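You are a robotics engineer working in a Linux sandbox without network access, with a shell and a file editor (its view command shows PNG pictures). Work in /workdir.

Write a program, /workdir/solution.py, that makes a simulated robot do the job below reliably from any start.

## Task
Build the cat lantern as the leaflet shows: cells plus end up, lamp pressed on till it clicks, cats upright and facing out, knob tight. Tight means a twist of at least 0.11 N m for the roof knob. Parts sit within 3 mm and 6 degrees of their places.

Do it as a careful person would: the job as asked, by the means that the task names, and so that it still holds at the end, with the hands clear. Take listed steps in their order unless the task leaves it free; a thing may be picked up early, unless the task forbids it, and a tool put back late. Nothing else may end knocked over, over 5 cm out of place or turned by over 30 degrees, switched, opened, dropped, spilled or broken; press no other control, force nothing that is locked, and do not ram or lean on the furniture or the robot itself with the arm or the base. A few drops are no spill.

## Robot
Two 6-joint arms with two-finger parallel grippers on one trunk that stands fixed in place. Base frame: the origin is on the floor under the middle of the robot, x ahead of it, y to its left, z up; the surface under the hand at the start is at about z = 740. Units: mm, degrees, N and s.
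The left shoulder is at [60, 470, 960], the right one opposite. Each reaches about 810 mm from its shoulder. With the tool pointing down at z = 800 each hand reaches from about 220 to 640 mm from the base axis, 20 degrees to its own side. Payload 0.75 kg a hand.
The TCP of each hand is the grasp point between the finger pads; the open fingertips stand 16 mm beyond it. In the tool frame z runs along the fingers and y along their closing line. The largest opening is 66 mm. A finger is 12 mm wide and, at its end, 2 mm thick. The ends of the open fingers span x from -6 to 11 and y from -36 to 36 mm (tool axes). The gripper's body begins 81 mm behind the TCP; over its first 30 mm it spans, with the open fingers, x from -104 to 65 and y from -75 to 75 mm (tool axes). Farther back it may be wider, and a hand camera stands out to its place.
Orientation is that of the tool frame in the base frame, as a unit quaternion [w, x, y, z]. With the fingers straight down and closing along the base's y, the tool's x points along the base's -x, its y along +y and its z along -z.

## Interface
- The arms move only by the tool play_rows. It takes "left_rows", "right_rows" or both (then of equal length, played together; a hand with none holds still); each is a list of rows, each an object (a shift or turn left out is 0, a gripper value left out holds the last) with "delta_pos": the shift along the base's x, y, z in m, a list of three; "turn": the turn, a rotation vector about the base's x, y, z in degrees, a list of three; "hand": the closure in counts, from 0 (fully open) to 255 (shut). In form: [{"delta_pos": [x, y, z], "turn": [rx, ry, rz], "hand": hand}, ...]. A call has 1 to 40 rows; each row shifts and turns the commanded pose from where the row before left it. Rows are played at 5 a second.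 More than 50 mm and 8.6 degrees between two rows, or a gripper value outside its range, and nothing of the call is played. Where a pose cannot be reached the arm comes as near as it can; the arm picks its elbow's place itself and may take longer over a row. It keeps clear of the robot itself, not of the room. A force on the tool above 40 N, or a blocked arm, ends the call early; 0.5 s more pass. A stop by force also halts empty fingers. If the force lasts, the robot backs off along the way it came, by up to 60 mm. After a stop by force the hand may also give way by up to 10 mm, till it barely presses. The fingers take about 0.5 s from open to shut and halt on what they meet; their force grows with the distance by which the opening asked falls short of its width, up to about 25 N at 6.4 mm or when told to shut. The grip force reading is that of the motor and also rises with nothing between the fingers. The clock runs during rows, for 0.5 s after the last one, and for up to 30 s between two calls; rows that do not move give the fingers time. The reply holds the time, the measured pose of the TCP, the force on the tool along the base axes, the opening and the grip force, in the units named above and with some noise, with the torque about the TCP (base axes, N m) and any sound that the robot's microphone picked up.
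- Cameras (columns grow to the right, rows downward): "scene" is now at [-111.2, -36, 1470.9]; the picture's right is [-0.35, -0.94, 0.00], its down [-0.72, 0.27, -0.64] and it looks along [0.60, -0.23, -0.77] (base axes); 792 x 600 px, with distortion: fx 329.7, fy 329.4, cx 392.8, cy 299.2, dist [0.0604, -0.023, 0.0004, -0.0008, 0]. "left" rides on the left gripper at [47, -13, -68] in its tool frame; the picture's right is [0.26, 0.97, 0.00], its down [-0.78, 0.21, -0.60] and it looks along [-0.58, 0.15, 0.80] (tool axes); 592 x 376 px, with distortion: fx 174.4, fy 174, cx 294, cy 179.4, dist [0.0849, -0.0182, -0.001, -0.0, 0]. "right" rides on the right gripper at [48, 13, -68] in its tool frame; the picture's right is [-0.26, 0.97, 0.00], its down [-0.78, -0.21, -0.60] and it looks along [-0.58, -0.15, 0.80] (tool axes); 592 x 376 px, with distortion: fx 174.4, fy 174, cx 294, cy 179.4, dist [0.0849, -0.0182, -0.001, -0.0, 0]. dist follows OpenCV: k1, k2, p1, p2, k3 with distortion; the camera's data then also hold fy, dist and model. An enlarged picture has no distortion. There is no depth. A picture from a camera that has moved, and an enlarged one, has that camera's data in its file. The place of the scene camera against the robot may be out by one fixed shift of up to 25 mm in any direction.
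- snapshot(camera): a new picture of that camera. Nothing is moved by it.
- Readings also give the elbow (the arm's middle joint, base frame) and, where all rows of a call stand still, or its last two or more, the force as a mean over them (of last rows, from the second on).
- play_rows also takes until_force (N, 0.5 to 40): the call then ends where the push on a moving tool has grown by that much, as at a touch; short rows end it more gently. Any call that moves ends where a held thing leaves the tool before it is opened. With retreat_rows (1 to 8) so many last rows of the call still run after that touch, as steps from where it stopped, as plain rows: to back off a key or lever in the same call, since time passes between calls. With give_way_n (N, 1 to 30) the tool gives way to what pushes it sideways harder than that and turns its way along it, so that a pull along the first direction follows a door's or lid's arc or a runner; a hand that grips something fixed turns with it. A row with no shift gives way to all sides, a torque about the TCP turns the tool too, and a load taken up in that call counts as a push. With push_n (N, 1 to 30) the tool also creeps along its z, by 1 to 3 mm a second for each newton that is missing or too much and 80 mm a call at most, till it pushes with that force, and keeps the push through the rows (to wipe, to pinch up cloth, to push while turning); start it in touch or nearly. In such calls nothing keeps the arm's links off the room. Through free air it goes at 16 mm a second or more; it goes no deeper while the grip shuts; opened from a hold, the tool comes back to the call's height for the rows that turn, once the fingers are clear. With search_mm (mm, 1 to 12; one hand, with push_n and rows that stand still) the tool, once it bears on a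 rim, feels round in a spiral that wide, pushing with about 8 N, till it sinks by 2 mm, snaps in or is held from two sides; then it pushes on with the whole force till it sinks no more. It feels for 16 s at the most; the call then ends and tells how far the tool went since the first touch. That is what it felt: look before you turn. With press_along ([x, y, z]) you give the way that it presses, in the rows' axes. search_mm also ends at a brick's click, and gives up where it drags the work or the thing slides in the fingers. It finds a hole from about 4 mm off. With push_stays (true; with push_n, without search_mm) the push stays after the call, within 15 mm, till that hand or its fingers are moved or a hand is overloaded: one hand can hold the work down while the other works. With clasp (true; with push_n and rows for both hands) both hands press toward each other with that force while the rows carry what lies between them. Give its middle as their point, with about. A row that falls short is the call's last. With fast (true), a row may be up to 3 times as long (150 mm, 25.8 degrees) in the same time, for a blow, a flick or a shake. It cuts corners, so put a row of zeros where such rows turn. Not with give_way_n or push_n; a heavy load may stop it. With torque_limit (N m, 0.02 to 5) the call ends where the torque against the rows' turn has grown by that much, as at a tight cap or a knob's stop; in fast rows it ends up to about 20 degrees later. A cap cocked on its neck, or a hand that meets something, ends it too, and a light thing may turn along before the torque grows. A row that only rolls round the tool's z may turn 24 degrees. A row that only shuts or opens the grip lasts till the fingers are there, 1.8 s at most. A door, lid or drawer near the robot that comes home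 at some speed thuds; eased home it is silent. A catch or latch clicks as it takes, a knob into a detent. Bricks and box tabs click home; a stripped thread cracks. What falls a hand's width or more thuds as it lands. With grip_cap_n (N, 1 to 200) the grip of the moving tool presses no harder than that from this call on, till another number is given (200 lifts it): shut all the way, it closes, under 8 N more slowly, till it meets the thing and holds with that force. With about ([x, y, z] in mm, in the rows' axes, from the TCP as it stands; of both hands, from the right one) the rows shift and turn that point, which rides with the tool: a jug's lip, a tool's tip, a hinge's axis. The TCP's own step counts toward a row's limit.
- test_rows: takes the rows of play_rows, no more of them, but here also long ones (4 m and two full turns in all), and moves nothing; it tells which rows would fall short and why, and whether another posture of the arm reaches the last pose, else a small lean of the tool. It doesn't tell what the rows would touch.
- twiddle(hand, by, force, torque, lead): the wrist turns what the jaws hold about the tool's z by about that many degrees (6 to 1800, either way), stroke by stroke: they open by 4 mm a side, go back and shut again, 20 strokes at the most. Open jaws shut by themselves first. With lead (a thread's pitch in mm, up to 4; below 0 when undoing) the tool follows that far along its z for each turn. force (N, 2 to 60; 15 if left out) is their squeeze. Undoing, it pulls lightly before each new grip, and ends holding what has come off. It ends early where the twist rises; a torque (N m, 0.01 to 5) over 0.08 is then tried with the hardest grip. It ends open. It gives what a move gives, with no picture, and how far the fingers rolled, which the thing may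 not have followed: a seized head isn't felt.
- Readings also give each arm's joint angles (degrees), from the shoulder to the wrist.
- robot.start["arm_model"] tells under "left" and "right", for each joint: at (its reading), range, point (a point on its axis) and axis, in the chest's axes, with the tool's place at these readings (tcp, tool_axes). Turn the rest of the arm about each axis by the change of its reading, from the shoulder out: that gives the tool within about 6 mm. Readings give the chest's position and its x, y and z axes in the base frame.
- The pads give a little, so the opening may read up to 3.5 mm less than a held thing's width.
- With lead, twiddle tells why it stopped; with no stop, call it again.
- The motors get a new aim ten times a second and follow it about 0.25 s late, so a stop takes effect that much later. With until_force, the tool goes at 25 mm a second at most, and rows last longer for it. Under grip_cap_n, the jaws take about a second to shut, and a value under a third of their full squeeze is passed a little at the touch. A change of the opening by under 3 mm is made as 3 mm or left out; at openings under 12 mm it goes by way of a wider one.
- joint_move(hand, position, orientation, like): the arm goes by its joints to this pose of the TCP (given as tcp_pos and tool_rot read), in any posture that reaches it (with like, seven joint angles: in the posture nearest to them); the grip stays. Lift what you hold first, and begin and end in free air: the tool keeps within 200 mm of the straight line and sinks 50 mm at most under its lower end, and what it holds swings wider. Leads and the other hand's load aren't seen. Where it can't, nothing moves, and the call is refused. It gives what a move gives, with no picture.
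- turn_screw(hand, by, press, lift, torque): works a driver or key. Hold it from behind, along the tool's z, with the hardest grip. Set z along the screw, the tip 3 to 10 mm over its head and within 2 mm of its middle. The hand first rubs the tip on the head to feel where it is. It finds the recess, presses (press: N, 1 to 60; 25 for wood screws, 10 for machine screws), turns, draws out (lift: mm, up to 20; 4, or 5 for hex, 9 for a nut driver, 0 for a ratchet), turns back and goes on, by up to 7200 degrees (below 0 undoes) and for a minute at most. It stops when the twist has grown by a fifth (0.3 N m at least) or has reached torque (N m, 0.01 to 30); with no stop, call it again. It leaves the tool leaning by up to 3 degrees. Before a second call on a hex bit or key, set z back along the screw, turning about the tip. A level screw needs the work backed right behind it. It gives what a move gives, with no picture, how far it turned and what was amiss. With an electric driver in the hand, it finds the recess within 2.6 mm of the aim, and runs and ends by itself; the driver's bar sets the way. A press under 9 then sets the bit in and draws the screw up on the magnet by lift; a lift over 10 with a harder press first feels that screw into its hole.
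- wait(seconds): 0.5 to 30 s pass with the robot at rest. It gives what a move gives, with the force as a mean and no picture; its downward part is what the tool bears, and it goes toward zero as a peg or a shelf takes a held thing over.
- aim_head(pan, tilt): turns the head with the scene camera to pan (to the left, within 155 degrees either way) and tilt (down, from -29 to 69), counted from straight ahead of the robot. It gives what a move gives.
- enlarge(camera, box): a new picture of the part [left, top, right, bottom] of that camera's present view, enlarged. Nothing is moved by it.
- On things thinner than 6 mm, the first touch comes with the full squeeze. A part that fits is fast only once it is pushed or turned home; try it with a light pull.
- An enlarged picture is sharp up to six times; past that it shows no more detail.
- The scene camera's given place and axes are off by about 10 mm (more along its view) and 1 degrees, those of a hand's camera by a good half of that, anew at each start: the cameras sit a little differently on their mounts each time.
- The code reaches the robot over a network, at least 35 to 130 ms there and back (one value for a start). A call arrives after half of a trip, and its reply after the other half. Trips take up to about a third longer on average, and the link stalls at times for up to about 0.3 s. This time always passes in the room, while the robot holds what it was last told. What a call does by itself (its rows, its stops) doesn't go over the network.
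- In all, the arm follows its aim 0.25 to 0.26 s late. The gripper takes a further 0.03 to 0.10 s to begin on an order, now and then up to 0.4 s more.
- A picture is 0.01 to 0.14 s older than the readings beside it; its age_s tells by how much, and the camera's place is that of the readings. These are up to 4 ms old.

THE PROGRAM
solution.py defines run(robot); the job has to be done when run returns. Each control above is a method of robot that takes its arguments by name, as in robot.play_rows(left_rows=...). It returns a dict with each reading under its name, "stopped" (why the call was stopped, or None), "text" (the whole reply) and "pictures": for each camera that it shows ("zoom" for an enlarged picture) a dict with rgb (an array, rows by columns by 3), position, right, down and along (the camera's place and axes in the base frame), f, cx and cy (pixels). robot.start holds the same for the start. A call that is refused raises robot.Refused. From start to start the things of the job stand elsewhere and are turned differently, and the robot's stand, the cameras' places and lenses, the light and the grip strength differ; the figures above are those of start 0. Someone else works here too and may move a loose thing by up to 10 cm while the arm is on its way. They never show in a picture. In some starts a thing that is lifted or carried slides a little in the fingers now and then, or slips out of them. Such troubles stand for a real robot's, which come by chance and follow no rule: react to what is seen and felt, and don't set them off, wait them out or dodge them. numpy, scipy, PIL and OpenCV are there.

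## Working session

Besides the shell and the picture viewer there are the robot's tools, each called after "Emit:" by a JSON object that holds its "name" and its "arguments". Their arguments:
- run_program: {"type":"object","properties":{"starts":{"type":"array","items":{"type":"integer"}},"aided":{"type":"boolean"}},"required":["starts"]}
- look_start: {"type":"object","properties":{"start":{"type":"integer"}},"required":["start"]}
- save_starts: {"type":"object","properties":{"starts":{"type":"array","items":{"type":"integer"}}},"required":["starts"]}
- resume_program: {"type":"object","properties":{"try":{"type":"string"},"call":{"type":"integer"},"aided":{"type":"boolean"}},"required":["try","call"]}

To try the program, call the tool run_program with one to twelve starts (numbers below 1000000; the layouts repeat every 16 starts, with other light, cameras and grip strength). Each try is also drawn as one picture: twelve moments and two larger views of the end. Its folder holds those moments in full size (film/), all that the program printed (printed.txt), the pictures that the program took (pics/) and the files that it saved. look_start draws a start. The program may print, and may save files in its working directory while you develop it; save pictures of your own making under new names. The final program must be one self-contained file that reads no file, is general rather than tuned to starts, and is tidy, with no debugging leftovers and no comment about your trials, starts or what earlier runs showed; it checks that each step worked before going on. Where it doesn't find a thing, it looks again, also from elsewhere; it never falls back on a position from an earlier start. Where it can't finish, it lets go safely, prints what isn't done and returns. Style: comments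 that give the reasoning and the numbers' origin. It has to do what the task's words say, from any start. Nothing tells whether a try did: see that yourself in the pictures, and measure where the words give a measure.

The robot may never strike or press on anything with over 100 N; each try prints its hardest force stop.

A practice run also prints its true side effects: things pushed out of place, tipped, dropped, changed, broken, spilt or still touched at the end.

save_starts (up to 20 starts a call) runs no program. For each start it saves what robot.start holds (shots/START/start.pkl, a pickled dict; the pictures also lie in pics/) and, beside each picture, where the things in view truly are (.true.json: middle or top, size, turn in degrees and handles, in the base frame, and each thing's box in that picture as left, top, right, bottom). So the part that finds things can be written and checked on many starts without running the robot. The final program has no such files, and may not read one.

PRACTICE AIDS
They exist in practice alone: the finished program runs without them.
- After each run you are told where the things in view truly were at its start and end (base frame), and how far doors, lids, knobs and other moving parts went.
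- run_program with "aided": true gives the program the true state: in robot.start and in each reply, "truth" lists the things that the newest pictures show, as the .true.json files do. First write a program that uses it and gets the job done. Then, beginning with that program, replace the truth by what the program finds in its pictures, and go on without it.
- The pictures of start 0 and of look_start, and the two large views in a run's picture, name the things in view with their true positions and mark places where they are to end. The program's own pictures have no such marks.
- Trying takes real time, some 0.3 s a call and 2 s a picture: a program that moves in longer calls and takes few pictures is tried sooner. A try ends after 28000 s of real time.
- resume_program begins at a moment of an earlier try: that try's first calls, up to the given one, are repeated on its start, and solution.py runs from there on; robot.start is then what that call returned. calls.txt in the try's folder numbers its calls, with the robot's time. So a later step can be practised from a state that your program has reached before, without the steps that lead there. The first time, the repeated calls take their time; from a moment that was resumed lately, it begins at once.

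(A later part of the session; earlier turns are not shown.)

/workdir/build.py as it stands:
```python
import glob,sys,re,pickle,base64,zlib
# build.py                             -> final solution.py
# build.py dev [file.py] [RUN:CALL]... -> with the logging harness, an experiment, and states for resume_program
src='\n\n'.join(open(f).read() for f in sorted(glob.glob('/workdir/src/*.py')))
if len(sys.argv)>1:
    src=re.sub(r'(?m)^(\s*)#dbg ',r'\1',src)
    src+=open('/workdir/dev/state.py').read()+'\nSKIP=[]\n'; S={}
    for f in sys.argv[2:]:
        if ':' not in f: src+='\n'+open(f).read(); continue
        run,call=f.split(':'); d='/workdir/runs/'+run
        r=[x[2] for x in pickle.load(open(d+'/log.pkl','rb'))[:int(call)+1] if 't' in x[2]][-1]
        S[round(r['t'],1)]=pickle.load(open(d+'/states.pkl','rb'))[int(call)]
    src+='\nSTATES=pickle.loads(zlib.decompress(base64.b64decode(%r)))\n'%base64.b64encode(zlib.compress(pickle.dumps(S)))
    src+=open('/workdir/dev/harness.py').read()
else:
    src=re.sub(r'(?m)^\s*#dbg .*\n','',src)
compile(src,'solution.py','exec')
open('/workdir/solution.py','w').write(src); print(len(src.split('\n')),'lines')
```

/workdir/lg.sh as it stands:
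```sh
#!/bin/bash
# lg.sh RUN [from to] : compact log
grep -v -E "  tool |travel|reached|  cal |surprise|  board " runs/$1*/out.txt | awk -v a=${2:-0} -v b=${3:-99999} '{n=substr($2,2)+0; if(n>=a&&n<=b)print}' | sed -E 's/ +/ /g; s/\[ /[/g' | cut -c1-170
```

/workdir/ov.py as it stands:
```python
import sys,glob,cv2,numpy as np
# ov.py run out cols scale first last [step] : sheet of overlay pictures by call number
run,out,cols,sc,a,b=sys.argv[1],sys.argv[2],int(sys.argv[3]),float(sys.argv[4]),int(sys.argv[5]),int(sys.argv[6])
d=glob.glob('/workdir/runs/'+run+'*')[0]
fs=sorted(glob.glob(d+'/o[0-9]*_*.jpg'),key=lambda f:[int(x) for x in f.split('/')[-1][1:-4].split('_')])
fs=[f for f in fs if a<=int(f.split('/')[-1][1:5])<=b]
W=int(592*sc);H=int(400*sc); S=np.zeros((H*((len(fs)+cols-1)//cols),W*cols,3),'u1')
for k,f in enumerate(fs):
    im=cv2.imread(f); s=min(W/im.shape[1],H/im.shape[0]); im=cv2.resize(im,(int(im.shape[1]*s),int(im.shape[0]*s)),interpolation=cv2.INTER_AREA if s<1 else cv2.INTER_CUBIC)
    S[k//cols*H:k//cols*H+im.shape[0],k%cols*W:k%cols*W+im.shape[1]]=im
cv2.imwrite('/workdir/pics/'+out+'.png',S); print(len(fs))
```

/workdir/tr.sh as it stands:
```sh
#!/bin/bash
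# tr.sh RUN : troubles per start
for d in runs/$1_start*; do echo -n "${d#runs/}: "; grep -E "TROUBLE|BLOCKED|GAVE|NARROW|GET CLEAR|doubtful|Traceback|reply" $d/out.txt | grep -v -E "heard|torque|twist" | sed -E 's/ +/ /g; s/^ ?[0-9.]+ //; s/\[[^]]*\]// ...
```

```bash
cd /workdir && rm -rf old/src_025 && cp -r src old/src_025 && python build.py dev && df -h /workdir | tail -1
```

```text
2591 lines
/dev/vda        252G   17G   65G  21% /
```

Emit:
{"name": "run_program", "arguments": {"starts": [87,90,92,95,96,97,99,118,139,141,148,152]}}

```text
start 87: the program ran to its end; ended at 1573 s after 973 calls; force stops 0; side effects: none; picture: runs/025_start87/film.png
truly, at the start (base frame, mm): alkaline cell middle [325.0, 148.0, 765.0], turned 14.0 degrees; alkaline cell middle [398.0, 53.0, 779.0], turned 69.0 degrees; alkaline cell middle [279.0, -60.0, 747.0], turned 87.0 degrees; lamp diffuser middle [348.0, -216.0, 763.0], turned 142.0 degrees; corner post middle [432.0, -58.0, 801.0], turned -90.0 degrees; corner post middle [432.0, -108.0, 801.0], turned -90.0 degrees; corner post middle [487.0, -58.0, 801.0], turned -90.0 degrees; corner post middle [487.0, -108.0, 801.0], turned -90.0 degrees; corner post middle [542.0, -58.0, 801.0], turned -90.0 degrees; corner post middle [542.0, -108.0, 801.0], turned -90.0 degrees; cat panel middle [433.0, 95.0, 789.0], turned -90.0 degrees; cat panel middle [433.0, 15.0, 789.0], turned -90.0 degrees; cat panel middle [488.0, 95.0, 789.0], turned -90.0 degrees; cat panel middle [488.0, 15.0, 789.0], turned -90.0 degrees; cat panel middle [543.0, 95.0, 789.0], turned -90.0 degrees; cat panel middle [543.0, 15.0, 789.0], turned -90.0 degrees
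truly, at the end (base frame, mm): alkaline cell middle [432.0, -217.0, 787.0], turned -105.0 degrees; alkaline cell middle [455.0, -231.0, 787.0], turned -142.0 degrees; alkaline cell middle [432.0, -243.0, 787.0], turned -175.0 degrees; lamp diffuser middle [439.0, -231.0, 831.0], turned 125.0 degrees; corner post middle [486.0, -258.0, 808.0], turned -152.0 degrees; corner post middle [442.0, -176.0, 808.0], turned -153.0 degrees; corner post middle [394.0, -201.0, 808.0], turned -92.0 degrees; corner post middle [392.0, -255.0, 808.0], turned -152.0 degrees; corner post middle [487.0, -204.0, 808.0], turned -91.0 degrees; corner post middle [438.0, -284.0, 808.0], turned -92.0 degrees; cat panel middle [415.0, -270.0, 809.0], turned -33.0 degrees; cat panel middle [487.0, -232.0, 809.0], turned 87.0 degrees; cat panel middle [418.0, -189.0, 809.0], turned -153.0 degrees; cat panel middle [464.0, -190.0, 809.0], turned 147.0 degrees; cat panel middle [461.0, -272.0, 809.0], turned 27.0 degrees; cat panel middle [393.0, -228.0, 809.0], turned -93.0 degrees
The lantern is built.
1573.4 #973 END real 4447 cpu 347

start 90: the program ran to its end; ended at 1516 s after 922 calls; force stops 0; side effects: none; picture: runs/025_start90/film.png
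truly, at the start (base frame, mm): alkaline cell middle [349.0, 317.0, 779.0], turned -146.0 degrees; alkaline cell middle [284.0, 209.0, 779.0], turned -177.0 degrees; alkaline cell middle [287.0, 61.0, 779.0], turned 7.0 degrees; lamp diffuser middle [265.0, -49.0, 763.0], turned -47.0 degrees; corner post middle [382.0, 142.0, 801.0], turned -90.0 degrees; corner post middle [382.0, 92.0, 801.0], turned -90.0 degrees; corner post middle [437.0, 142.0, 801.0], turned -90.0 degrees; corner post middle [437.0, 92.0, 801.0], turned -90.0 degrees; corner post middle [492.0, 142.0, 801.0], turned -90.0 degrees; corner post middle [492.0, 92.0, 801.0], turned -90.0 degrees; cat panel middle [383.0, 295.0, 789.0], turned -90.0 degrees; cat panel middle [383.0, 215.0, 789.0], turned -90.0 degrees; cat panel middle [438.0, 295.0, 789.0], turned -90.0 degrees; cat panel middle [438.0, 215.0, 789.0], turned -90.0 degrees; cat panel middle [493.0, 295.0, 789.0], turned -90.0 degrees; cat panel middle [493.0, 215.0, 789.0], turned -90.0 degrees
truly, at the end (base frame, mm): alkaline cell middle [383.0, -17.0, 787.0], turned 180.0 degrees; corner post middle [344.0, -1.0, 808.0], turned -92.0 degrees; corner post middle [438.0, -4.0, 808.0], turned -93.0 degrees; corner post middle [392.0, 24.0, 808.0], turned -153.0 degrees; corner post middle [388.0, -84.0, 808.0], turned -93.0 degrees; corner post middle [343.0, -55.0, 808.0], turned -153.0 degrees; corner post middle [436.0, -59.0, 808.0], turned -152.0 degrees; cat panel middle [412.0, -72.0, 809.0], turned 27.0 degrees; cat panel middle [369.0, 12.0, 809.0], turned -153.0 degrees; cat panel middle [437.0, -32.0, 809.0], turned 87.0 degrees; cat panel middle [343.0, -28.0, 809.0], turned -93.0 degrees; cat panel middle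 [415.0, 10.0, 809.0], turned 147.0 degrees; cat panel middle [365.0, -69.0, 809.0], turned -33.0 degrees; top frame middle [390.0, -30.0, 850.0], turned -92.0 degrees; lantern roof middle [390.0, -30.0, 875.0], turned -93.0 degrees; lamp puck middle [390.0, -30.0, 822.0], turned -108.0 degrees
The lantern is built.
1515.7 #922 END real 4442 cpu 382

start 92: the program ran to its end; ended at 1753 s after 1116 calls; force stops 0; side effects: none; picture: runs/025_start92/film.png
truly, at the start (base frame, mm): alkaline cell middle [458.0, 335.0, 779.0], turned 9.0 degrees; alkaline cell middle [397.0, 253.0, 779.0], turned -172.0 degrees; alkaline cell middle [330.0, -71.0, 779.0], turned 84.0 degrees; lamp diffuser middle [414.0, -146.0, 763.0], turned 18.0 degrees; corner post middle [432.0, 142.0, 801.0], turned -90.0 degrees; corner post middle [432.0, 92.0, 801.0], turned -90.0 degrees; corner post middle [487.0, 142.0, 801.0], turned -90.0 degrees; corner post middle [487.0, 92.0, 801.0], turned -90.0 degrees; corner post middle [542.0, 142.0, 801.0], turned -90.0 degrees; corner post middle [542.0, 92.0, 801.0], turned -90.0 degrees; cat panel middle [433.0, 295.0, 789.0], turned -90.0 degrees; cat panel middle [433.0, 215.0, 789.0], turned -90.0 degrees; cat panel middle [488.0, 295.0, 789.0], turned -90.0 degrees; cat panel middle [488.0, 215.0, 789.0], turned -90.0 degrees; cat panel middle [543.0, 295.0, 789.0], turned -90.0 degrees; cat panel middle [543.0, 215.0, 789.0], turned -90.0 degrees
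truly, at the end (base frame, mm): alkaline cell middle [433.0, -17.0, 787.0], turned 33.0 degrees; alkaline cell middle [455.0, -31.0, 787.0], turned 108.0 degrees; lamp diffuser middle [440.0, -30.0, 831.0], turned 13.0 degrees; corner post middle [394.0, -1.0, 808.0], turned -93.0 degrees; corner post middle [438.0, -84.0, 808.0], turned -92.0 degrees; corner post middle [442.0, 24.0, 808.0], turned -153.0 degrees; corner post middle [488.0, -4.0, 808.0], turned -92.0 degrees; corner post middle [392.0, -55.0, 808.0], turned -152.0 degrees; corner post middle [486.0, -58.0, 808.0], turned -33.0 degrees; cat panel middle [487.0, -31.0, 809.0], turned 87.0 degrees; cat panel middle [465.0, 9.0, 809.0], turned 147.0 degrees; cat panel middle [463.0, -71.0, 809.0], turned 28.0 degrees; cat panel middle [393.0, -28.0, 809.0], turned -92.0 degrees; cat panel middle [418.0, 11.0, 809.0], turned -153.0 degrees; cat panel middle [415.0, -69.0, 809.0], turned -33.0 degrees; top frame middle [440.0, -30.0, 850.0], turned -92.0 degrees
The lantern is built.
1752.7 #1116 END real 4989 cpu 371

start 95: the program ran to its end; ended at 1790 s after 1142 calls; force stops 0; side effects: none; picture: runs/025_start95/film.png
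truly, at the start (base frame, mm): alkaline cell middle [406.0, 294.0, 779.0], turned -131.0 degrees; alkaline cell middle [362.0, 144.0, 779.0], turned 139.0 degrees; alkaline cell middle [368.0, 61.0, 779.0], turned 152.0 degrees; lamp diffuser middle [423.0, -149.0, 763.0], turned 82.0 degrees; corner post middle [432.0, 142.0, 801.0], turned -90.0 degrees; corner post middle [432.0, 92.0, 801.0], turned -90.0 degrees; corner post middle [487.0, 142.0, 801.0], turned -90.0 degrees; corner post middle [487.0, 92.0, 801.0], turned -90.0 degrees; corner post middle [542.0, 142.0, 801.0], turned -90.0 degrees; corner post middle [542.0, 92.0, 801.0], turned -90.0 degrees; cat panel middle [433.0, 295.0, 789.0], turned -90.0 degrees; cat panel middle [433.0, 215.0, 789.0], turned -90.0 degrees; cat panel middle [488.0, 295.0, 789.0], turned -90.0 degrees; cat panel middle [488.0, 215.0, 789.0], turned -90.0 degrees; cat panel middle [543.0, 295.0, 789.0], turned -90.0 degrees; cat panel middle [543.0, 215.0, 789.0], turned -90.0 degrees
truly, at the end (base frame, mm): alkaline cell middle [433.0, -17.0, 787.0], turned -178.0 degrees; alkaline cell middle [455.0, -31.0, 787.0], turned 34.0 degrees; alkaline cell middle [432.0, -43.0, 787.0], turned 154.0 degrees; lamp diffuser middle [440.0, -30.0, 831.0], turned 78.0 degrees; corner post middle [487.0, -4.0, 808.0], turned -92.0 degrees; corner post middle [486.0, -59.0, 808.0], turned -152.0 degrees; corner post middle [394.0, -1.0, 808.0], turned -92.0 degrees; corner post middle [438.0, -84.0, 808.0], turned -92.0 degrees; corner post middle [442.0, 24.0, 808.0], turned -152.0 degrees; corner post middle [392.0, -56.0, 808.0], turned -152.0 degrees; cat panel middle [487.0, -32.0, 809.0], turned 88.0 degrees; cat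 panel middle [465.0, 9.0, 809.0], turned 147.0 degrees; cat panel middle [461.0, -72.0, 809.0], turned 27.0 degrees; cat panel middle [393.0, -29.0, 809.0], turned -93.0 degrees; cat panel middle [417.0, 11.0, 809.0], turned -153.0 degrees; cat panel middle [415.0, -70.0, 809.0], turned -33.0 degrees
The lantern is built.
1790.1 #1142 END real 4966 cpu 382

start 96: the program ran to its end; ended at 1217 s after 744 calls; force stops 0; side effects: none; picture: runs/025_start96/film.png
truly, at the start (base frame, mm): alkaline cell middle [262.0, 258.0, 779.0], turned -111.0 degrees; alkaline cell middle [338.0, 227.0, 779.0], turned -43.0 degrees; alkaline cell middle [411.0, 197.0, 779.0], turned 79.0 degrees; lamp diffuser middle [298.0, -52.0, 763.0], turned -141.0 degrees; corner post middle [382.0, 92.0, 801.0], turned -90.0 degrees; corner post middle [382.0, 42.0, 801.0], turned -90.0 degrees; corner post middle [437.0, 92.0, 801.0], turned -90.0 degrees; corner post middle [437.0, 42.0, 801.0], turned -90.0 degrees; corner post middle [492.0, 92.0, 801.0], turned -90.0 degrees; corner post middle [492.0, 42.0, 801.0], turned -90.0 degrees; cat panel middle [383.0, 245.0, 789.0], turned -90.0 degrees; cat panel middle [383.0, 165.0, 789.0], turned -90.0 degrees; cat panel middle [438.0, 245.0, 789.0], turned -90.0 degrees; cat panel middle [438.0, 165.0, 789.0], turned -90.0 degrees; cat panel middle [493.0, 245.0, 789.0], turned -90.0 degrees; cat panel middle [493.0, 165.0, 789.0], turned -90.0 degrees
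truly, at the end (base frame, mm): alkaline cell middle [382.0, -93.0, 787.0], turned -123.0 degrees; alkaline cell middle [405.0, -80.0, 787.0], turned -123.0 degrees; alkaline cell middle [382.0, -66.0, 787.0], turned 65.0 degrees; lamp diffuser middle [389.0, -80.0, 831.0], turned -154.0 degrees; corner post middle [389.0, -134.0, 808.0], turned -90.0 degrees; corner post middle [436.0, -107.0, 808.0], turned -151.0 degrees; corner post middle [436.0, -53.0, 808.0], turned -91.0 degrees; corner post middle [343.0, -53.0, 808.0], turned -90.0 degrees; corner post middle [390.0, -26.0, 808.0], turned -151.0 degrees; corner post middle [342.0, -107.0, 808.0], turned -151.0 degrees; cat panel middle [436.0, -81.0, 809.0], turned 89.0 degrees; cat panel middle [336.0, -18.0, 760.0], turned 113.0 degrees; cat panel middle [366.0, -39.0, 809.0], turned -150.0 degrees; cat panel middle [343.0, -80.0, 809.0], turned -90.0 degrees; cat panel middle [414.0, -40.0, 809.0], turned 149.0 degrees; cat panel middle [366.0, -121.0, 809.0], turned -30.0 degrees
Stopped: no hand can bring a panel to its place.  Not done: panel, top frame, roof, knob, tightening the knob
1216.7 #744 END real 2946 cpu 387

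start 97: the program ran to its end; ended at 1751 s after 1103 calls; force stops 0; side effects: none; picture: runs/025_start97/film.png
truly, at the start (base frame, mm): alkaline cell middle [358.0, 266.0, 747.0], turned 180.0 degrees; alkaline cell middle [434.0, 150.0, 779.0], turned 111.0 degrees; alkaline cell middle [458.0, 84.0, 779.0], turned 178.0 degrees; lamp diffuser middle [449.0, 289.0, 749.0], turned -128.0 degrees; corner post middle [482.0, 42.0, 801.0], turned -90.0 degrees; corner post middle [482.0, -8.0, 801.0], turned -90.0 degrees; corner post middle [537.0, 42.0, 801.0], turned -90.0 degrees; corner post middle [537.0, -8.0, 801.0], turned -90.0 degrees; corner post middle [592.0, 42.0, 801.0], turned -90.0 degrees; corner post middle [592.0, -8.0, 801.0], turned -90.0 degrees; cat panel middle [483.0, 195.0, 789.0], turned -90.0 degrees; cat panel middle [483.0, 115.0, 789.0], turned -90.0 degrees; cat panel middle [538.0, 195.0, 789.0], turned -90.0 degrees; cat panel middle [538.0, 115.0, 789.0], turned -90.0 degrees; cat panel middle [593.0, 195.0, 789.0], turned -90.0 degrees; cat panel middle [593.0, 115.0, 789.0], turned -90.0 degrees
truly, at the end (base frame, mm): alkaline cell middle [481.0, -143.0, 787.0], turned -47.0 degrees; alkaline cell middle [481.0, -116.0, 787.0], turned 136.0 degrees; alkaline cell middle [504.0, -130.0, 787.0], turned 129.0 degrees; lamp diffuser middle [488.0, -130.0, 831.0], turned -129.0 degrees; corner post middle [487.0, -184.0, 808.0], turned -92.0 degrees; corner post middle [441.0, -155.0, 808.0], turned -152.0 degrees; corner post middle [490.0, -76.0, 808.0], turned -152.0 degrees; corner post middle [443.0, -101.0, 808.0], turned -92.0 degrees; corner post middle [534.0, -158.0, 808.0],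 turned -32.0 degrees; cat panel middle [535.0, -131.0, 809.0], turned 88.0 degrees; cat panel middle [513.0, -90.0, 809.0], turned 148.0 degrees; cat panel middle [466.0, -88.0, 809.0], turned -152.0 degrees; cat panel middle [510.0, -171.0, 809.0], turned 28.0 degrees; cat panel middle [464.0, -169.0, 809.0], turned -32.0 degrees; cat panel middle [442.0, -128.0, 809.0], turned -92.0 degrees; top frame middle [488.0, -129.0, 850.0], turned -92.0 degrees
The lantern is built.
1750.7 #1103 END real 4551 cpu 397

start 99: the program ran to its end; ended at 1959 s after 1208 calls; force stops 0; side effects: none; picture: runs/025_start99/film.png
truly, at the start (base frame, mm): alkaline cell middle [278.0, 332.0, 747.0], turned -92.0 degrees; alkaline cell middle [335.0, 314.0, 779.0], turned 32.0 degrees; alkaline cell middle [403.0, 240.0, 779.0], turned -88.0 degrees; lamp diffuser middle [246.0, -121.0, 753.0], turned 85.0 degrees; corner post middle [432.0, 142.0, 801.0], turned -90.0 degrees; corner post middle [432.0, 92.0, 801.0], turned -90.0 degrees; corner post middle [487.0, 142.0, 801.0], turned -90.0 degrees; corner post middle [487.0, 92.0, 801.0], turned -90.0 degrees; corner post middle [542.0, 142.0, 801.0], turned -90.0 degrees; corner post middle [542.0, 92.0, 801.0], turned -90.0 degrees; cat panel middle [433.0, 295.0, 789.0], turned -90.0 degrees; cat panel middle [433.0, 215.0, 789.0], turned -90.0 degrees; cat panel middle [488.0, 295.0, 789.0], turned -90.0 degrees; cat panel middle [488.0, 215.0, 789.0], turned -90.0 degrees; cat panel middle [543.0, 295.0, 789.0], turned -90.0 degrees; cat panel middle [543.0, 215.0, 789.0], turned -90.0 degrees
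truly, at the end (base frame, mm): alkaline cell middle [432.0, -16.0, 787.0], turned -108.0 degrees; corner post middle [394.0, -1.0, 808.0], turned -93.0 degrees; corner post middle [486.0, -59.0, 808.0], turned -153.0 degrees; corner post middle [442.0, 24.0, 808.0], turned -152.0 degrees; corner post middle [488.0, -4.0, 808.0], turned -92.0 degrees; corner post middle [392.0, -55.0, 808.0], turned -153.0 degrees; corner post middle [438.0, -84.0, 808.0], turned -92.0 degrees; cat panel middle [487.0, -32.0, 809.0], turned 87.0 degrees; cat panel middle [418.0, 11.0, 809.0], turned -153.0 degrees; cat panel middle [462.0, -71.0, 809.0], turned 27.0 degrees; cat panel middle [465.0, 9.0, 809.0], turned 147.0 degrees; cat panel middle [415.0, -69.0, 809.0], turned -33.0 degrees; cat panel middle [393.0, -28.0, 809.0], turned -93.0 degrees; top frame middle [440.0, -30.0, 850.0], turned -152.0 degrees; lantern roof middle [440.0, -30.0, 875.0], turned -94.0 degrees; roof knob middle [440.0, -30.0, 908.0], turned -9.0 degrees
The lantern is built.
1959.1 #1208 END real 5300 cpu 377

start 118: the program ran to its end; ended at 1852 s after 1090 calls; force stops 0; side effects: none; picture: runs/025_start118/film.png
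truly, at the start (base frame, mm): alkaline cell middle [376.0, 248.0, 765.0], turned -58.0 degrees; alkaline cell middle [448.0, 193.0, 779.0], turned 143.0 degrees; alkaline cell middle [381.0, 134.0, 779.0], turned -95.0 degrees; lamp diffuser middle [393.0, -78.0, 763.0], turned 24.0 degrees; corner post middle [482.0, 42.0, 801.0], turned -90.0 degrees; corner post middle [482.0, -8.0, 801.0], turned -90.0 degrees; corner post middle [537.0, 42.0, 801.0], turned -90.0 degrees; corner post middle [537.0, -8.0, 801.0], turned -90.0 degrees; corner post middle [592.0, 42.0, 801.0], turned -90.0 degrees; corner post middle [592.0, -8.0, 801.0], turned -90.0 degrees; cat panel middle [483.0, 195.0, 789.0], turned -90.0 degrees; cat panel middle [483.0, 115.0, 789.0], turned -90.0 degrees; cat panel middle [538.0, 195.0, 789.0], turned -90.0 degrees; cat panel middle [538.0, 115.0, 789.0], turned -90.0 degrees; cat panel middle [593.0, 195.0, 789.0], turned -90.0 degrees; cat panel middle [593.0, 115.0, 789.0], turned -90.0 degrees
truly, at the end (base frame, mm): alkaline cell middle [505.0, -130.0, 787.0], turned -132.0 degrees; alkaline cell middle [482.0, -117.0, 787.0], turned 140.0 degrees; alkaline cell middle [482.0, -143.0, 787.0], turned -110.0 degrees; lamp diffuser middle [490.0, -130.0, 831.0], turned 8.0 degrees; corner post middle [537.0, -104.0, 808.0], turned -92.0 degrees; corner post middle [536.0, -159.0, 808.0], turned -152.0 degrees; corner post middle [492.0, -76.0, 808.0], turned -152.0 degrees; corner post middle [488.0, -184.0, 808.0], turned -92.0 degrees; corner post middle [444.0, -101.0, 808.0], turned -93.0 degrees; corner post middle [442.0, -156.0, 808.0], turned -152.0 degrees; cat panel middle [536.0, -132.0, 809.0], turned 88.0 degrees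; cat panel middle [514.0, -90.0, 809.0], turned 147.0 degrees; cat panel middle [467.0, -89.0, 809.0], turned -153.0 degrees; cat panel middle [511.0, -172.0, 809.0], turned 27.0 degrees; cat panel middle [465.0, -170.0, 809.0], turned -33.0 degrees; cat panel middle [443.0, -128.0, 809.0], turned -92.0 degrees
The lantern is built.
1851.5 #1090 END real 4690 cpu 390

start 139: the program ran to its end; ended at 1820 s after 1079 calls; force stops 0; side effects: none; picture: runs/025_start139/film.png
truly, at the start (base frame, mm): alkaline cell middle [574.0, 190.0, 779.0], turned -7.0 degrees; alkaline cell middle [573.0, 131.0, 779.0], turned 160.0 degrees; alkaline cell middle [278.0, 48.0, 747.0], turned -93.0 degrees; lamp diffuser middle [337.0, -38.0, 763.0], turned -153.0 degrees; corner post middle [432.0, 42.0, 801.0], turned -90.0 degrees; corner post middle [432.0, -8.0, 801.0], turned -90.0 degrees; corner post middle [487.0, 42.0, 801.0], turned -90.0 degrees; corner post middle [487.0, -8.0, 801.0], turned -90.0 degrees; corner post middle [542.0, 42.0, 801.0], turned -90.0 degrees; corner post middle [542.0, -8.0, 801.0], turned -90.0 degrees; cat panel middle [433.0, 195.0, 789.0], turned -90.0 degrees; cat panel middle [433.0, 115.0, 789.0], turned -90.0 degrees; cat panel middle [488.0, 195.0, 789.0], turned -90.0 degrees; cat panel middle [488.0, 115.0, 789.0], turned -90.0 degrees; cat panel middle [543.0, 195.0, 789.0], turned -90.0 degrees; cat panel middle [543.0, 115.0, 789.0], turned -90.0 degrees
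truly, at the end (base frame, mm): alkaline cell middle [432.0, -116.0, 787.0], turned -20.0 degrees; alkaline cell middle [455.0, -130.0, 787.0], turned 51.0 degrees; alkaline cell middle [432.0, -143.0, 787.0], turned -65.0 degrees; lamp diffuser middle [440.0, -130.0, 831.0], turned -167.0 degrees; corner post middle [441.0, -76.0, 808.0], turned -152.0 degrees; corner post middle [439.0, -184.0, 808.0], turned -90.0 degrees; corner post middle [392.0, -156.0, 808.0], turned -151.0 degrees; corner post middle [393.0, -102.0, 808.0], turned -92.0 degrees; corner post middle [486.0, -157.0, 808.0], turned -150.0 degrees; cat panel middle [487.0, -130.0, 809.0], turned 89.0 degrees; cat panel middle [464.0, -90.0, 809.0], turned 148.0 degrees; cat panel middle [462.0, -171.0, 809.0], turned 29.0 degrees; cat panel middle [393.0, -129.0, 809.0], turned -92.0 degrees; cat panel middle [417.0, -89.0, 809.0], turned -152.0 degrees; cat panel middle [415.0, -170.0, 809.0], turned -32.0 degrees; top frame middle [439.0, -130.0, 850.0], turned -91.0 degrees
The lantern is built.
1820.0 #1079 END real 4927 cpu 427

start 141: the program ran to its end; ended at 1676 s after 1029 calls; force stops 0; side effects: none; picture: runs/025_start141/film.png
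truly, at the start (base frame, mm): alkaline cell middle [349.0, 249.0, 765.0], turned -132.0 degrees; alkaline cell middle [573.0, 132.0, 779.0], turned -9.0 degrees; alkaline cell middle [374.0, 58.0, 779.0], turned 103.0 degrees; lamp diffuser middle [328.0, -186.0, 763.0], turned 93.0 degrees; corner post middle [432.0, 42.0, 801.0], turned -90.0 degrees; corner post middle [432.0, -8.0, 801.0], turned -90.0 degrees; corner post middle [487.0, 42.0, 801.0], turned -90.0 degrees; corner post middle [487.0, -8.0, 801.0], turned -90.0 degrees; corner post middle [542.0, 42.0, 801.0], turned -90.0 degrees; corner post middle [542.0, -8.0, 801.0], turned -90.0 degrees; cat panel middle [433.0, 195.0, 789.0], turned -90.0 degrees; cat panel middle [433.0, 115.0, 789.0], turned -90.0 degrees; cat panel middle [488.0, 195.0, 789.0], turned -90.0 degrees; cat panel middle [488.0, 115.0, 789.0], turned -90.0 degrees; cat panel middle [543.0, 195.0, 789.0], turned -90.0 degrees; cat panel middle [543.0, 115.0, 789.0], turned -90.0 degrees
truly, at the end (base frame, mm): alkaline cell middle [455.0, -130.0, 787.0], turned 148.0 degrees; alkaline cell middle [432.0, -117.0, 787.0], turned -34.0 degrees; alkaline cell middle [432.0, -143.0, 787.0], turned 104.0 degrees; lamp diffuser middle [440.0, -130.0, 831.0], turned 89.0 degrees; corner post middle [486.0, -158.0, 808.0], turned -152.0 degrees; corner post middle [438.0, -184.0, 808.0], turned -91.0 degrees; corner post middle [442.0, -76.0, 808.0], turned -153.0 degrees; corner post middle [394.0, -101.0, 808.0], turned -92.0 degrees; corner post middle [392.0, -155.0, 808.0], turned -152.0 degrees; cat panel middle [465.0, -90.0, 809.0], turned 147.0 degrees; cat panel middle [415.0, -169.0, 809.0], turned -32.0 degrees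; cat panel middle [487.0, -131.0, 809.0], turned 88.0 degrees; cat panel middle [462.0, -171.0, 809.0], turned 28.0 degrees; cat panel middle [393.0, -128.0, 809.0], turned -93.0 degrees; cat panel middle [418.0, -88.0, 809.0], turned -153.0 degrees; top frame middle [440.0, -130.0, 850.0], turned -92.0 degrees
The lantern is built.
1675.8 #1029 END real 4652 cpu 419

start 148: the program ran to its end; ended at 1905 s after 1140 calls; force stops 0; side effects: none; picture: runs/025_start148/film.png
truly, at the start (base frame, mm): alkaline cell middle [430.0, 225.0, 779.0], turned -180.0 degrees; alkaline cell middle [378.0, 110.0, 779.0], turned 32.0 degrees; lamp diffuser middle [389.0, 190.0, 763.0], turned -104.0 degrees; corner post middle [482.0, 92.0, 801.0], turned -90.0 degrees; corner post middle [482.0, 42.0, 801.0], turned -90.0 degrees; corner post middle [537.0, 92.0, 801.0], turned -90.0 degrees; corner post middle [537.0, 42.0, 801.0], turned -90.0 degrees; corner post middle [592.0, 92.0, 801.0], turned -90.0 degrees; corner post middle [592.0, 42.0, 801.0], turned -90.0 degrees; cat panel middle [483.0, 245.0, 789.0], turned -90.0 degrees; cat panel middle [483.0, 165.0, 789.0], turned -90.0 degrees; cat panel middle [538.0, 245.0, 789.0], turned -90.0 degrees; cat panel middle [538.0, 165.0, 789.0], turned -90.0 degrees; cat panel middle [593.0, 245.0, 789.0], turned -90.0 degrees; cat panel middle [593.0, 165.0, 789.0], turned -90.0 degrees; top frame middle [556.0, -250.0, 767.0], turned -90.0 degrees
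truly, at the end (base frame, mm): alkaline cell middle [505.0, -81.0, 787.0], turned 88.0 degrees; alkaline cell middle [481.0, -93.0, 787.0], turned 14.0 degrees; lamp diffuser middle [490.0, -79.0, 831.0], turned -90.0 degrees; corner post middle [488.0, -134.0, 808.0], turned -92.0 degrees; corner post middle [536.0, -109.0, 808.0], turned -152.0 degrees; corner post middle [491.0, -26.0, 808.0], turned -152.0 degrees; corner post middle [537.0, -54.0, 808.0], turned -93.0 degrees; corner post middle [444.0, -51.0, 808.0], turned -92.0 degrees; corner post middle [442.0, -106.0, 808.0], turned -152.0 degrees; cat panel middle [515.0, -41.0, 809.0], turned 147.0 degrees; cat panel middle [536.0, -82.0, 809.0], turned 87.0 degrees; cat panel middle [511.0, -122.0, 809.0], turned 27.0 degrees; cat panel middle [443.0, -78.0, 809.0], turned -93.0 degrees; cat panel middle [468.0, -39.0, 809.0], turned -153.0 degrees; cat panel middle [464.0, -120.0, 809.0], turned -33.0 degrees; top frame middle [490.0, -80.0, 850.0], turned -152.0 degrees
The lantern is built.
1905.0 #1140 END real 4969 cpu 414

start 152: the program ran to its end; ended at 1689 s after 1038 calls; force stops 0; side effects: none; picture: runs/025_start152/film.png
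truly, at the start (base frame, mm): alkaline cell middle [399.0, 318.0, 747.0], turned 3.0 degrees; alkaline cell middle [373.0, 234.0, 779.0], turned -49.0 degrees; alkaline cell middle [279.0, -63.0, 747.0], turned -91.0 degrees; lamp diffuser middle [348.0, -275.0, 763.0], turned -78.0 degrees; corner post middle [432.0, 92.0, 801.0], turned -90.0 degrees; corner post middle [432.0, 42.0, 801.0], turned -90.0 degrees; corner post middle [487.0, 92.0, 801.0], turned -90.0 degrees; corner post middle [487.0, 42.0, 801.0], turned -90.0 degrees; corner post middle [542.0, 92.0, 801.0], turned -90.0 degrees; corner post middle [542.0, 42.0, 801.0], turned -90.0 degrees; cat panel middle [433.0, 245.0, 789.0], turned -90.0 degrees; cat panel middle [433.0, 165.0, 789.0], turned -90.0 degrees; cat panel middle [488.0, 245.0, 789.0], turned -90.0 degrees; cat panel middle [488.0, 165.0, 789.0], turned -90.0 degrees; cat panel middle [543.0, 245.0, 789.0], turned -90.0 degrees; cat panel middle [543.0, 165.0, 789.0], turned -90.0 degrees
truly, at the end (base frame, mm): alkaline cell middle [432.0, -93.0, 787.0], turned 73.0 degrees; alkaline cell middle [433.0, -67.0, 787.0], turned -6.0 degrees; corner post middle [438.0, -134.0, 808.0], turned -92.0 degrees; corner post middle [488.0, -54.0, 808.0], turned -93.0 degrees; corner post middle [394.0, -51.0, 808.0], turned -92.0 degrees; corner post middle [486.0, -109.0, 808.0], turned -153.0 degrees; corner post middle [392.0, -105.0, 808.0], turned -152.0 degrees; corner post middle [442.0, -26.0, 808.0], turned -152.0 degrees; cat panel middle [465.0, -41.0, 809.0], turned 147.0 degrees; cat panel middle [462.0, -121.0, 809.0], turned 27.0 degrees; cat panel middle [487.0, -82.0, 809.0], turned 87.0 degrees; cat panel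 middle [415.0, -119.0, 809.0], turned -33.0 degrees; cat panel middle [418.0, -39.0, 809.0], turned -153.0 degrees; cat panel middle [393.0, -78.0, 809.0], turned -93.0 degrees; top frame middle [440.0, -80.0, 850.0], turned -92.0 degrees; lantern roof middle [440.0, -79.0, 875.0], turned -93.0 degrees
The lantern is built.
1689.2 #1038 END real 4462 cpu 375
```

```bash
cd /workdir; ./tr.sh 025; ./lg.sh 025_start96 660 760
```

```text
025_start118: 
025_start139: #53 doubtful cell 0.55  0.07 | 
025_start141: #51 doubtful cell 0.56  0.11 | #216 BLOCKED lamp | 
025_start148: #53 doubtful cell 0.51  0.12 | #55 doubtful knob 0.44  66.70 | #72 travel left 4  NARROW | 
025_start152: #492 BLOCKED post | #740 BLOCKED panel | #792 travel left 1  NARROW | 
025_start87: #433 travel right 3  NARROW | 
025_start90: #51 doubtful diffuser 0.56  0.30 | 
025_start92: #180 BLOCKED lamp | #270 BLOCKED post | #346 BLOCKED post | 
025_start95: #537 travel right 2  NARROW | 
025_start96: #60 travel left 3  NARROW | #667 TROUBLE the panel does not sit right | #672 TROUBLE the panel is not where it was | #743 TROUBLE no hand can bring a panel to its place | #743 TROUBLE no hand can bring a panel to its place | #743 TROUBLE no hand can bring a panel to its place | #743 TROUBLE no hand can bring a panel to its place | #743 TROUBLE no hand can bring a panel to its place | #743 TROUBLE no hand can bring a panel to its place | #743 TROUBLE no hand can bring a panel to its place | #743 TROUBLE no hand can bring a panel to its place | #743 TROUBLE no hand can bring a panel to its place | #743 TROUBLE no hand can bring a panel to its place | #743 TROUBLE no hand can bring a panel to its place | #743 TROUBLE no hand can bring a panel to its place | #743 TROUBLE no hand can bring a panel to its place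 | #743 TROUBLE no hand can bring a panel to its place | #743 TROUBLE no hand can br
025_start97: #51 doubtful knob 0.51  19.28 | 
025_start99: #199 BLOCKED lamp | #209 BLOCKED lamp | #224 BLOCKED lamp | #626 TROUBLE the panel does not sit right | 
1052.5 #660 measure panel [(0.9, 68), (0.85, 227), (0.95, 229)] [0.87] [0.02 -0.25 -0.15 -0.26 0.08 -0.19]
1052.5 #660 line [-1.18 0.2 0. -0.27 -0.2 0.44] 69.28
1057.0 #661 down 51.33 0 [2.94 7.71 17.96] [-1.1 -2.8 9.1]
1061.3 #667 measure panel [(0.43, 46), (0.81, 105)] [0.56 0.57] [-3.15 -0.29 3.84 -12.8 1.34 -5.29]
1061.3 #667 SEATED panel [-3.03 -0.13 3.84 -12.79 1.43 -6.05]
1061.3 #667 TROUBLE the panel does not sit right
1061.3 #667 CHOSE panel [-17.67 45.82 58.56] right tilt 15.00 [0. 0. 61.]
1068.8 #672 measure panel [(0.13, 99), (0.27, 190)] [0. -0.05] [-0.01 -0.23 0.06 0.12 0.14 4.16]
1068.8 #672 TROUBLE the panel is not where it was
1096.5 #687 found panel 0.75 [-54.15 61.74 6.57] 88.71
1096.5 #687 CHOSE panel [48.61 325. 35.47] left tilt 30.00 [0. 14. 26.]
1133.9 #693 measure panel [(0.84, 138), (0.98, 181)] [0.89] [-0.76 -0.09 0.16 -0.02 3.03 -0.02]
1136.7 #697 measure panel [(0.82, 141), (0.95, 251)] [0.88] [-0.36 -0.28 0.06 -0.22 0.26 -0.01]
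1142.9 #700 gripped panel 1.90 [-0.33 -0.04 -0.37 0.22 0.2 0.3 ] [-2.8 0. 0.1]
1145.0 #701 bring left inf 0 inf 9.98
1148.9 #705 measure panel [(0.96, 139), (0.98, 268)] [0.9] [-0.08 -0.14 -0.57 0.13 0.11 0.47]
1156.7 #710 measure panel [(0.96, 139), (0.94, 231)] [0.9] [-1.07 0.69 0.72 0.37 -0.07 -0.15]
1163.1 #713 gripped panel 1.80 [-0.39 -0.12 -0.13 -0.04 0.09 -0.23] [-0.5 1.2 0.5]
1166.8 #718 measure panel [(0.97, 118), (0.93, 213)] [0.89] [-0.96 0.1 -0.24 0.06 0.78 -0.2 ]
1173.0 #719 bring right 2.86 16 inf inf
1177.1 #723 measure panel [(0.82, 72), (0.94, 211)] [0.87] [-0.16 0.13 0.42 0.42 0.07 0.11]
1180.7 #724 down 84.10 0 [-0.87 -0.22 -0.27] [2.1 2.7 -0.2]
1180.7 #728 measure panel [(0.92, 73), (0.92, 210), (0.95, 216)] [0.91] [-0.09 -0.07 0.44 0.34 -0.04 0.05]
1180.7 #728 line [-0.27 -0.05 -0. 0.3 0.02 0.18] 84.57
1186.0 #729 down 69.50 0 [-0.94 -0.27 0.1 ] [1.6 3.5 0.2]
1187.3 #730 down 68.50 2 [-1.19 0.33 -0.91] [-0.3 -0.7 0.5]
1187.3 #734 measure panel [(0.9, 62), (0.94, 185), (0.96, 226)] [0.92] [0. -0.24 -0.13 -0.24 0.02 -0.11]
1187.3 #734 line [-0.33 -0.74 0. -0.65 0.23 -0.04] 67.02
1191.8 #735 down 51.33 0 [-0.8 -0.42 -0.36] [1.8 2.1 0.4]
1194.2 #736 down 33.67 0 [0.99 0.89 0.58] [2.5 4.7 0. ]
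1196.6 #737 down 16.00 0 [0.51 0.77 1.38] [3.2 6.8 0.1]
1201.2 #743 measure panel [(1.0, 15), (0.95, 92)] [0.77 0.69] [0.38 -0.22 -0.07 0.56 -0.57 -0.23]
1201.2 #743 SEATED panel [0.27 -0.29 -0.07 0.56 -0.57 -0.42]
1201.2 #743 mem 272
1201.2 #743 TROUBLE no hand can bring a panel to its place
1201.2 #743 TROUBLE no hand can bring a panel to its place
1201.2 #743 TROUBLE no hand can bring a panel to its place
1201.2 #743 TROUBLE no hand can bring a panel to its place
1201.2 #743 TROUBLE no hand can bring a panel to its place
1201.2 #743 TROUBLE no hand can bring a panel to its place
1201.2 #743 TROUBLE no hand can bring a panel to its place
1201.2 #743 TROUBLE no hand can bring a panel to its place
1201.2 #743 TROUBLE no hand can bring a panel to its place
1201.2 #743 TROUBLE no hand can bring a panel to its place
1201.2 #743 TROUBLE no hand can bring a panel to its place
1201.2 #743 TROUBLE no hand can bring a panel to its place
1201.2 #743 TROUBLE no hand can bring a panel to its place
1201.2 #743 TROUBLE no hand can bring a panel to its place
1201.2 #743 TROUBLE no hand can bring a panel to its place
1201.2 #743 TROUBLE no hand can bring a panel to its place
1201.2 #743 GAVE UP no hand can bring a panel to its place
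1216.7 #744 END real 2946 cpu 387
```

View /workdir/runs/025_start96/film.png

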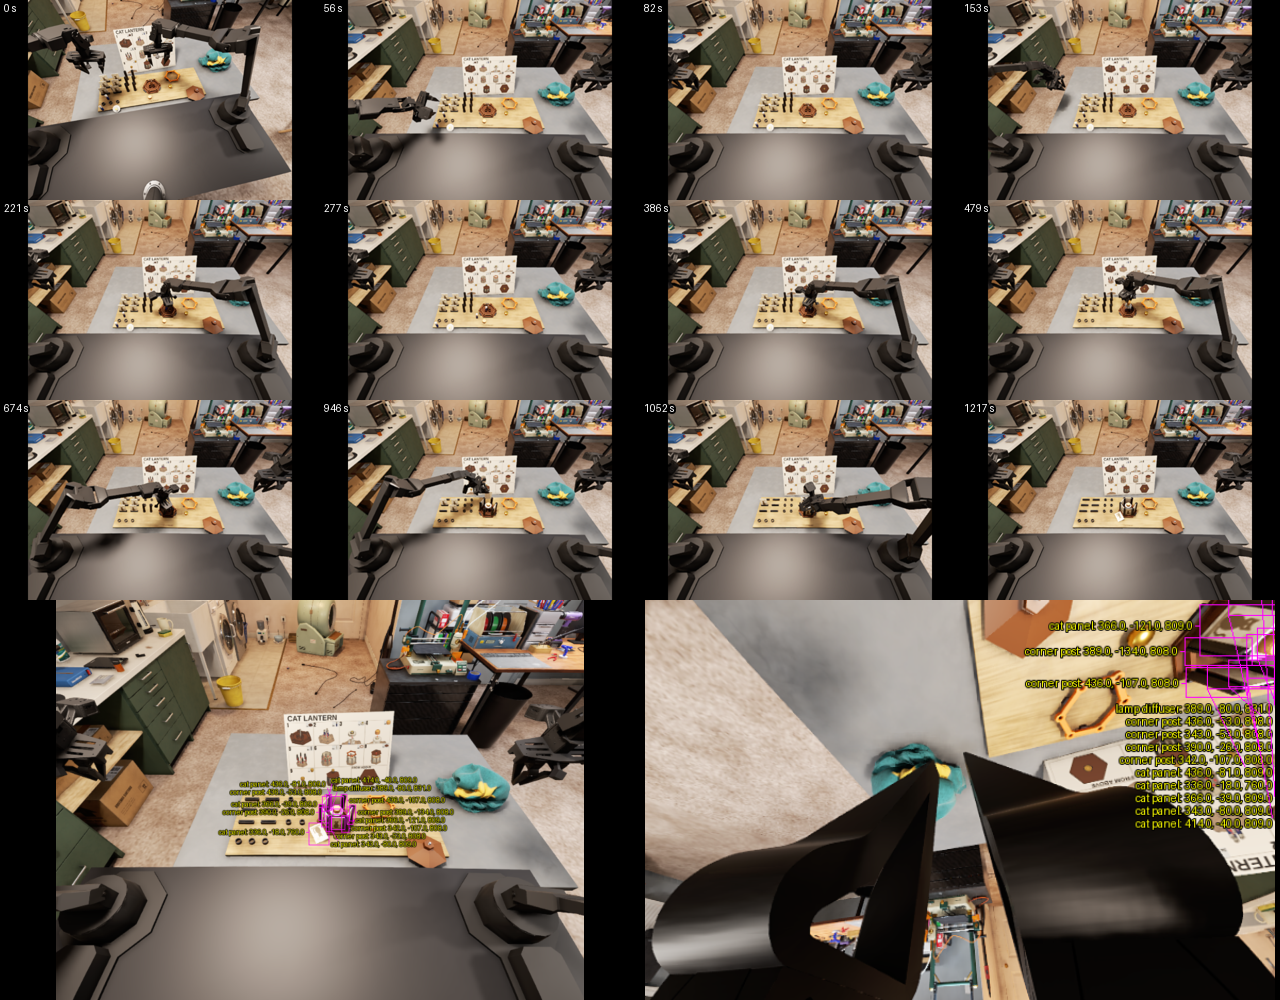

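```bash
cd /workdir && ./lg.sh 025_start96 640 662; python ov.py 025_start96 a 3 .9 648 672; echo; ./lg.sh 025_start99 605 650
```

```text
1028.2 #642 measure panel [(0.89, 143), (0.96, 201)] [0.89] [0.28 0.15 -0.5 0.13 -0.01 0.12]
1034.4 #645 gripped panel 1.90 [-0.83 0.1 -0.13 0.17 -0.09 -0.2 ] [9.7 13.3 0.3]
1036.4 #646 bring right 5.34 16 inf inf
1040.9 #650 measure panel [(0.84, 57), (0.79, 245)] [0.74 0.69 0.68] [0.06 0.43 -0.24 0.4 0.64 -2.01]
1045.6 #651 down 84.10 0 [-0.8 1.47 0.04] [0.6 4.2 0.5]
1045.6 #655 measure panel [(0.94, 64), (0.81, 242), (0.87, 249)] [0.81 0.78 0.78] [0.14 1.37 -1.17 -0.15 0.1 0.11]
1045.6 #655 line [-1.9 0.97 -0. -0.06 0.14 -0.09] 83.23
1052.5 #656 down 69.50 0 [-1.03 0.56 -0.57] [0.9 2.1 -2.5]
1052.5 #660 measure panel [(0.9, 68), (0.85, 227), (0.95, 229)] [0.87] [0.02 -0.25 -0.15 -0.26 0.08 -0.19]
1052.5 #660 line [-1.18 0.2 0. -0.27 -0.2 0.44] 69.28
1057.0 #661 down 51.33 0 [2.94 7.71 17.96] [-1.1 -2.8 9.1]
12

 952.9 #605 measure panel [(0.86, 87), (0.94, 162)] [0.86] [0.31 0.33 0.3 0.21 -0.19 0.08]
 956.3 #606 down 84.10 0 [1.26 0.01 0.39] [3.5 -5.1 -0.4]
 956.3 #610 measure panel [(0.87, 91), (0.89, 163), (0.95, 171)] [0.87] [0.06 -0.2 0.61 0.01 -0.1 0.11]
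 956.3 #610 line [0.43 0.9 -0. 0.26 -0.45 -0.47] 85.17
 962.4 #611 down 69.50 0 [0.76 0.19 4.15] [-9.4 17.8 -3.5]
 964.2 #612 down 68.50 2 [-0.43 0.66 -1.45] [-5.2 10.7 -3.7]
 964.2 #616 measure panel [(0.92, 72), (0.9, 157), (0.94, 170)] [0.88] [-0.11 -0.22 0.57 0.06 0.01 -0.07]
 964.2 #616 line [-0.19 -0.45 0. 0.13 0.21 0.3 ] 67.51
 969.2 #617 down 53.75 0 [-1.28 0.87 -1.99] [-1. 4.4 -3.6]
 971.5 #618 down 38.50 0 [-0.35 0.94 -1.01] [-4.9 10.1 -3.3]
 973.8 #619 down 23.25 0 [-0.14 -0.65 1.57] [-7.2 12.1 -3.3]
 976.2 #620 down 8.00 0 [-0.97 0.56 0.06] [1.2 0.1 -1.6]
 980.0 #626 measure panel [(0.94, 18), (0.95, 187)] [0.8 0.82] [-0.65 0.55 3.56 0.97 -0.17 0.07]
 980.0 #626 SEATED panel [-0.51 0.77 3.56 0.97 -0.17 -0.22]
 980.0 #626 TROUBLE the panel does not sit right
 980.0 #626 CHOSE panel [-23.54 41.12 59.15] right tilt 22.00 [0. 0. 61.]
 996.0 #632 measure panel [(0.8, 41), (0.95, 110)] [0.83] [0.47 -0.94 -1.91 1.16 -0.05 -0.18]
 999.2 #636 measure panel [(0.79, 34), (0.94, 103)] [0.84] [0.09 0.18 -0.37 0.22 0.08 -0.05]
1007.6 #640 gripped panel 1.70 [-0.7 -0.24 0.28 -0.14 -0.31 0.18] [1.7 2.4 -0.1]
1011.8 #641 bring right 0.71 0 inf inf
1013.5 #645 measure panel [(0.99, 91), (0.91, 250)] [0.85] [-0.36 0.43 0.32 -1.18 0.13 -0.88]
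1017.4 #646 down 84.10 0 [2.49 0.59 0.59] [0.3 0. -2.7]
1017.4 #650 measure panel [(0.95, 92), (0.87, 258), (0.94, 220)] [0.87] [-0. 0.06 -0.18 -0.15 0.08 -0.14]
1017.4 #650 line [0.51 2.4 0. 0.06 0.2 -0.02] 84.45
```

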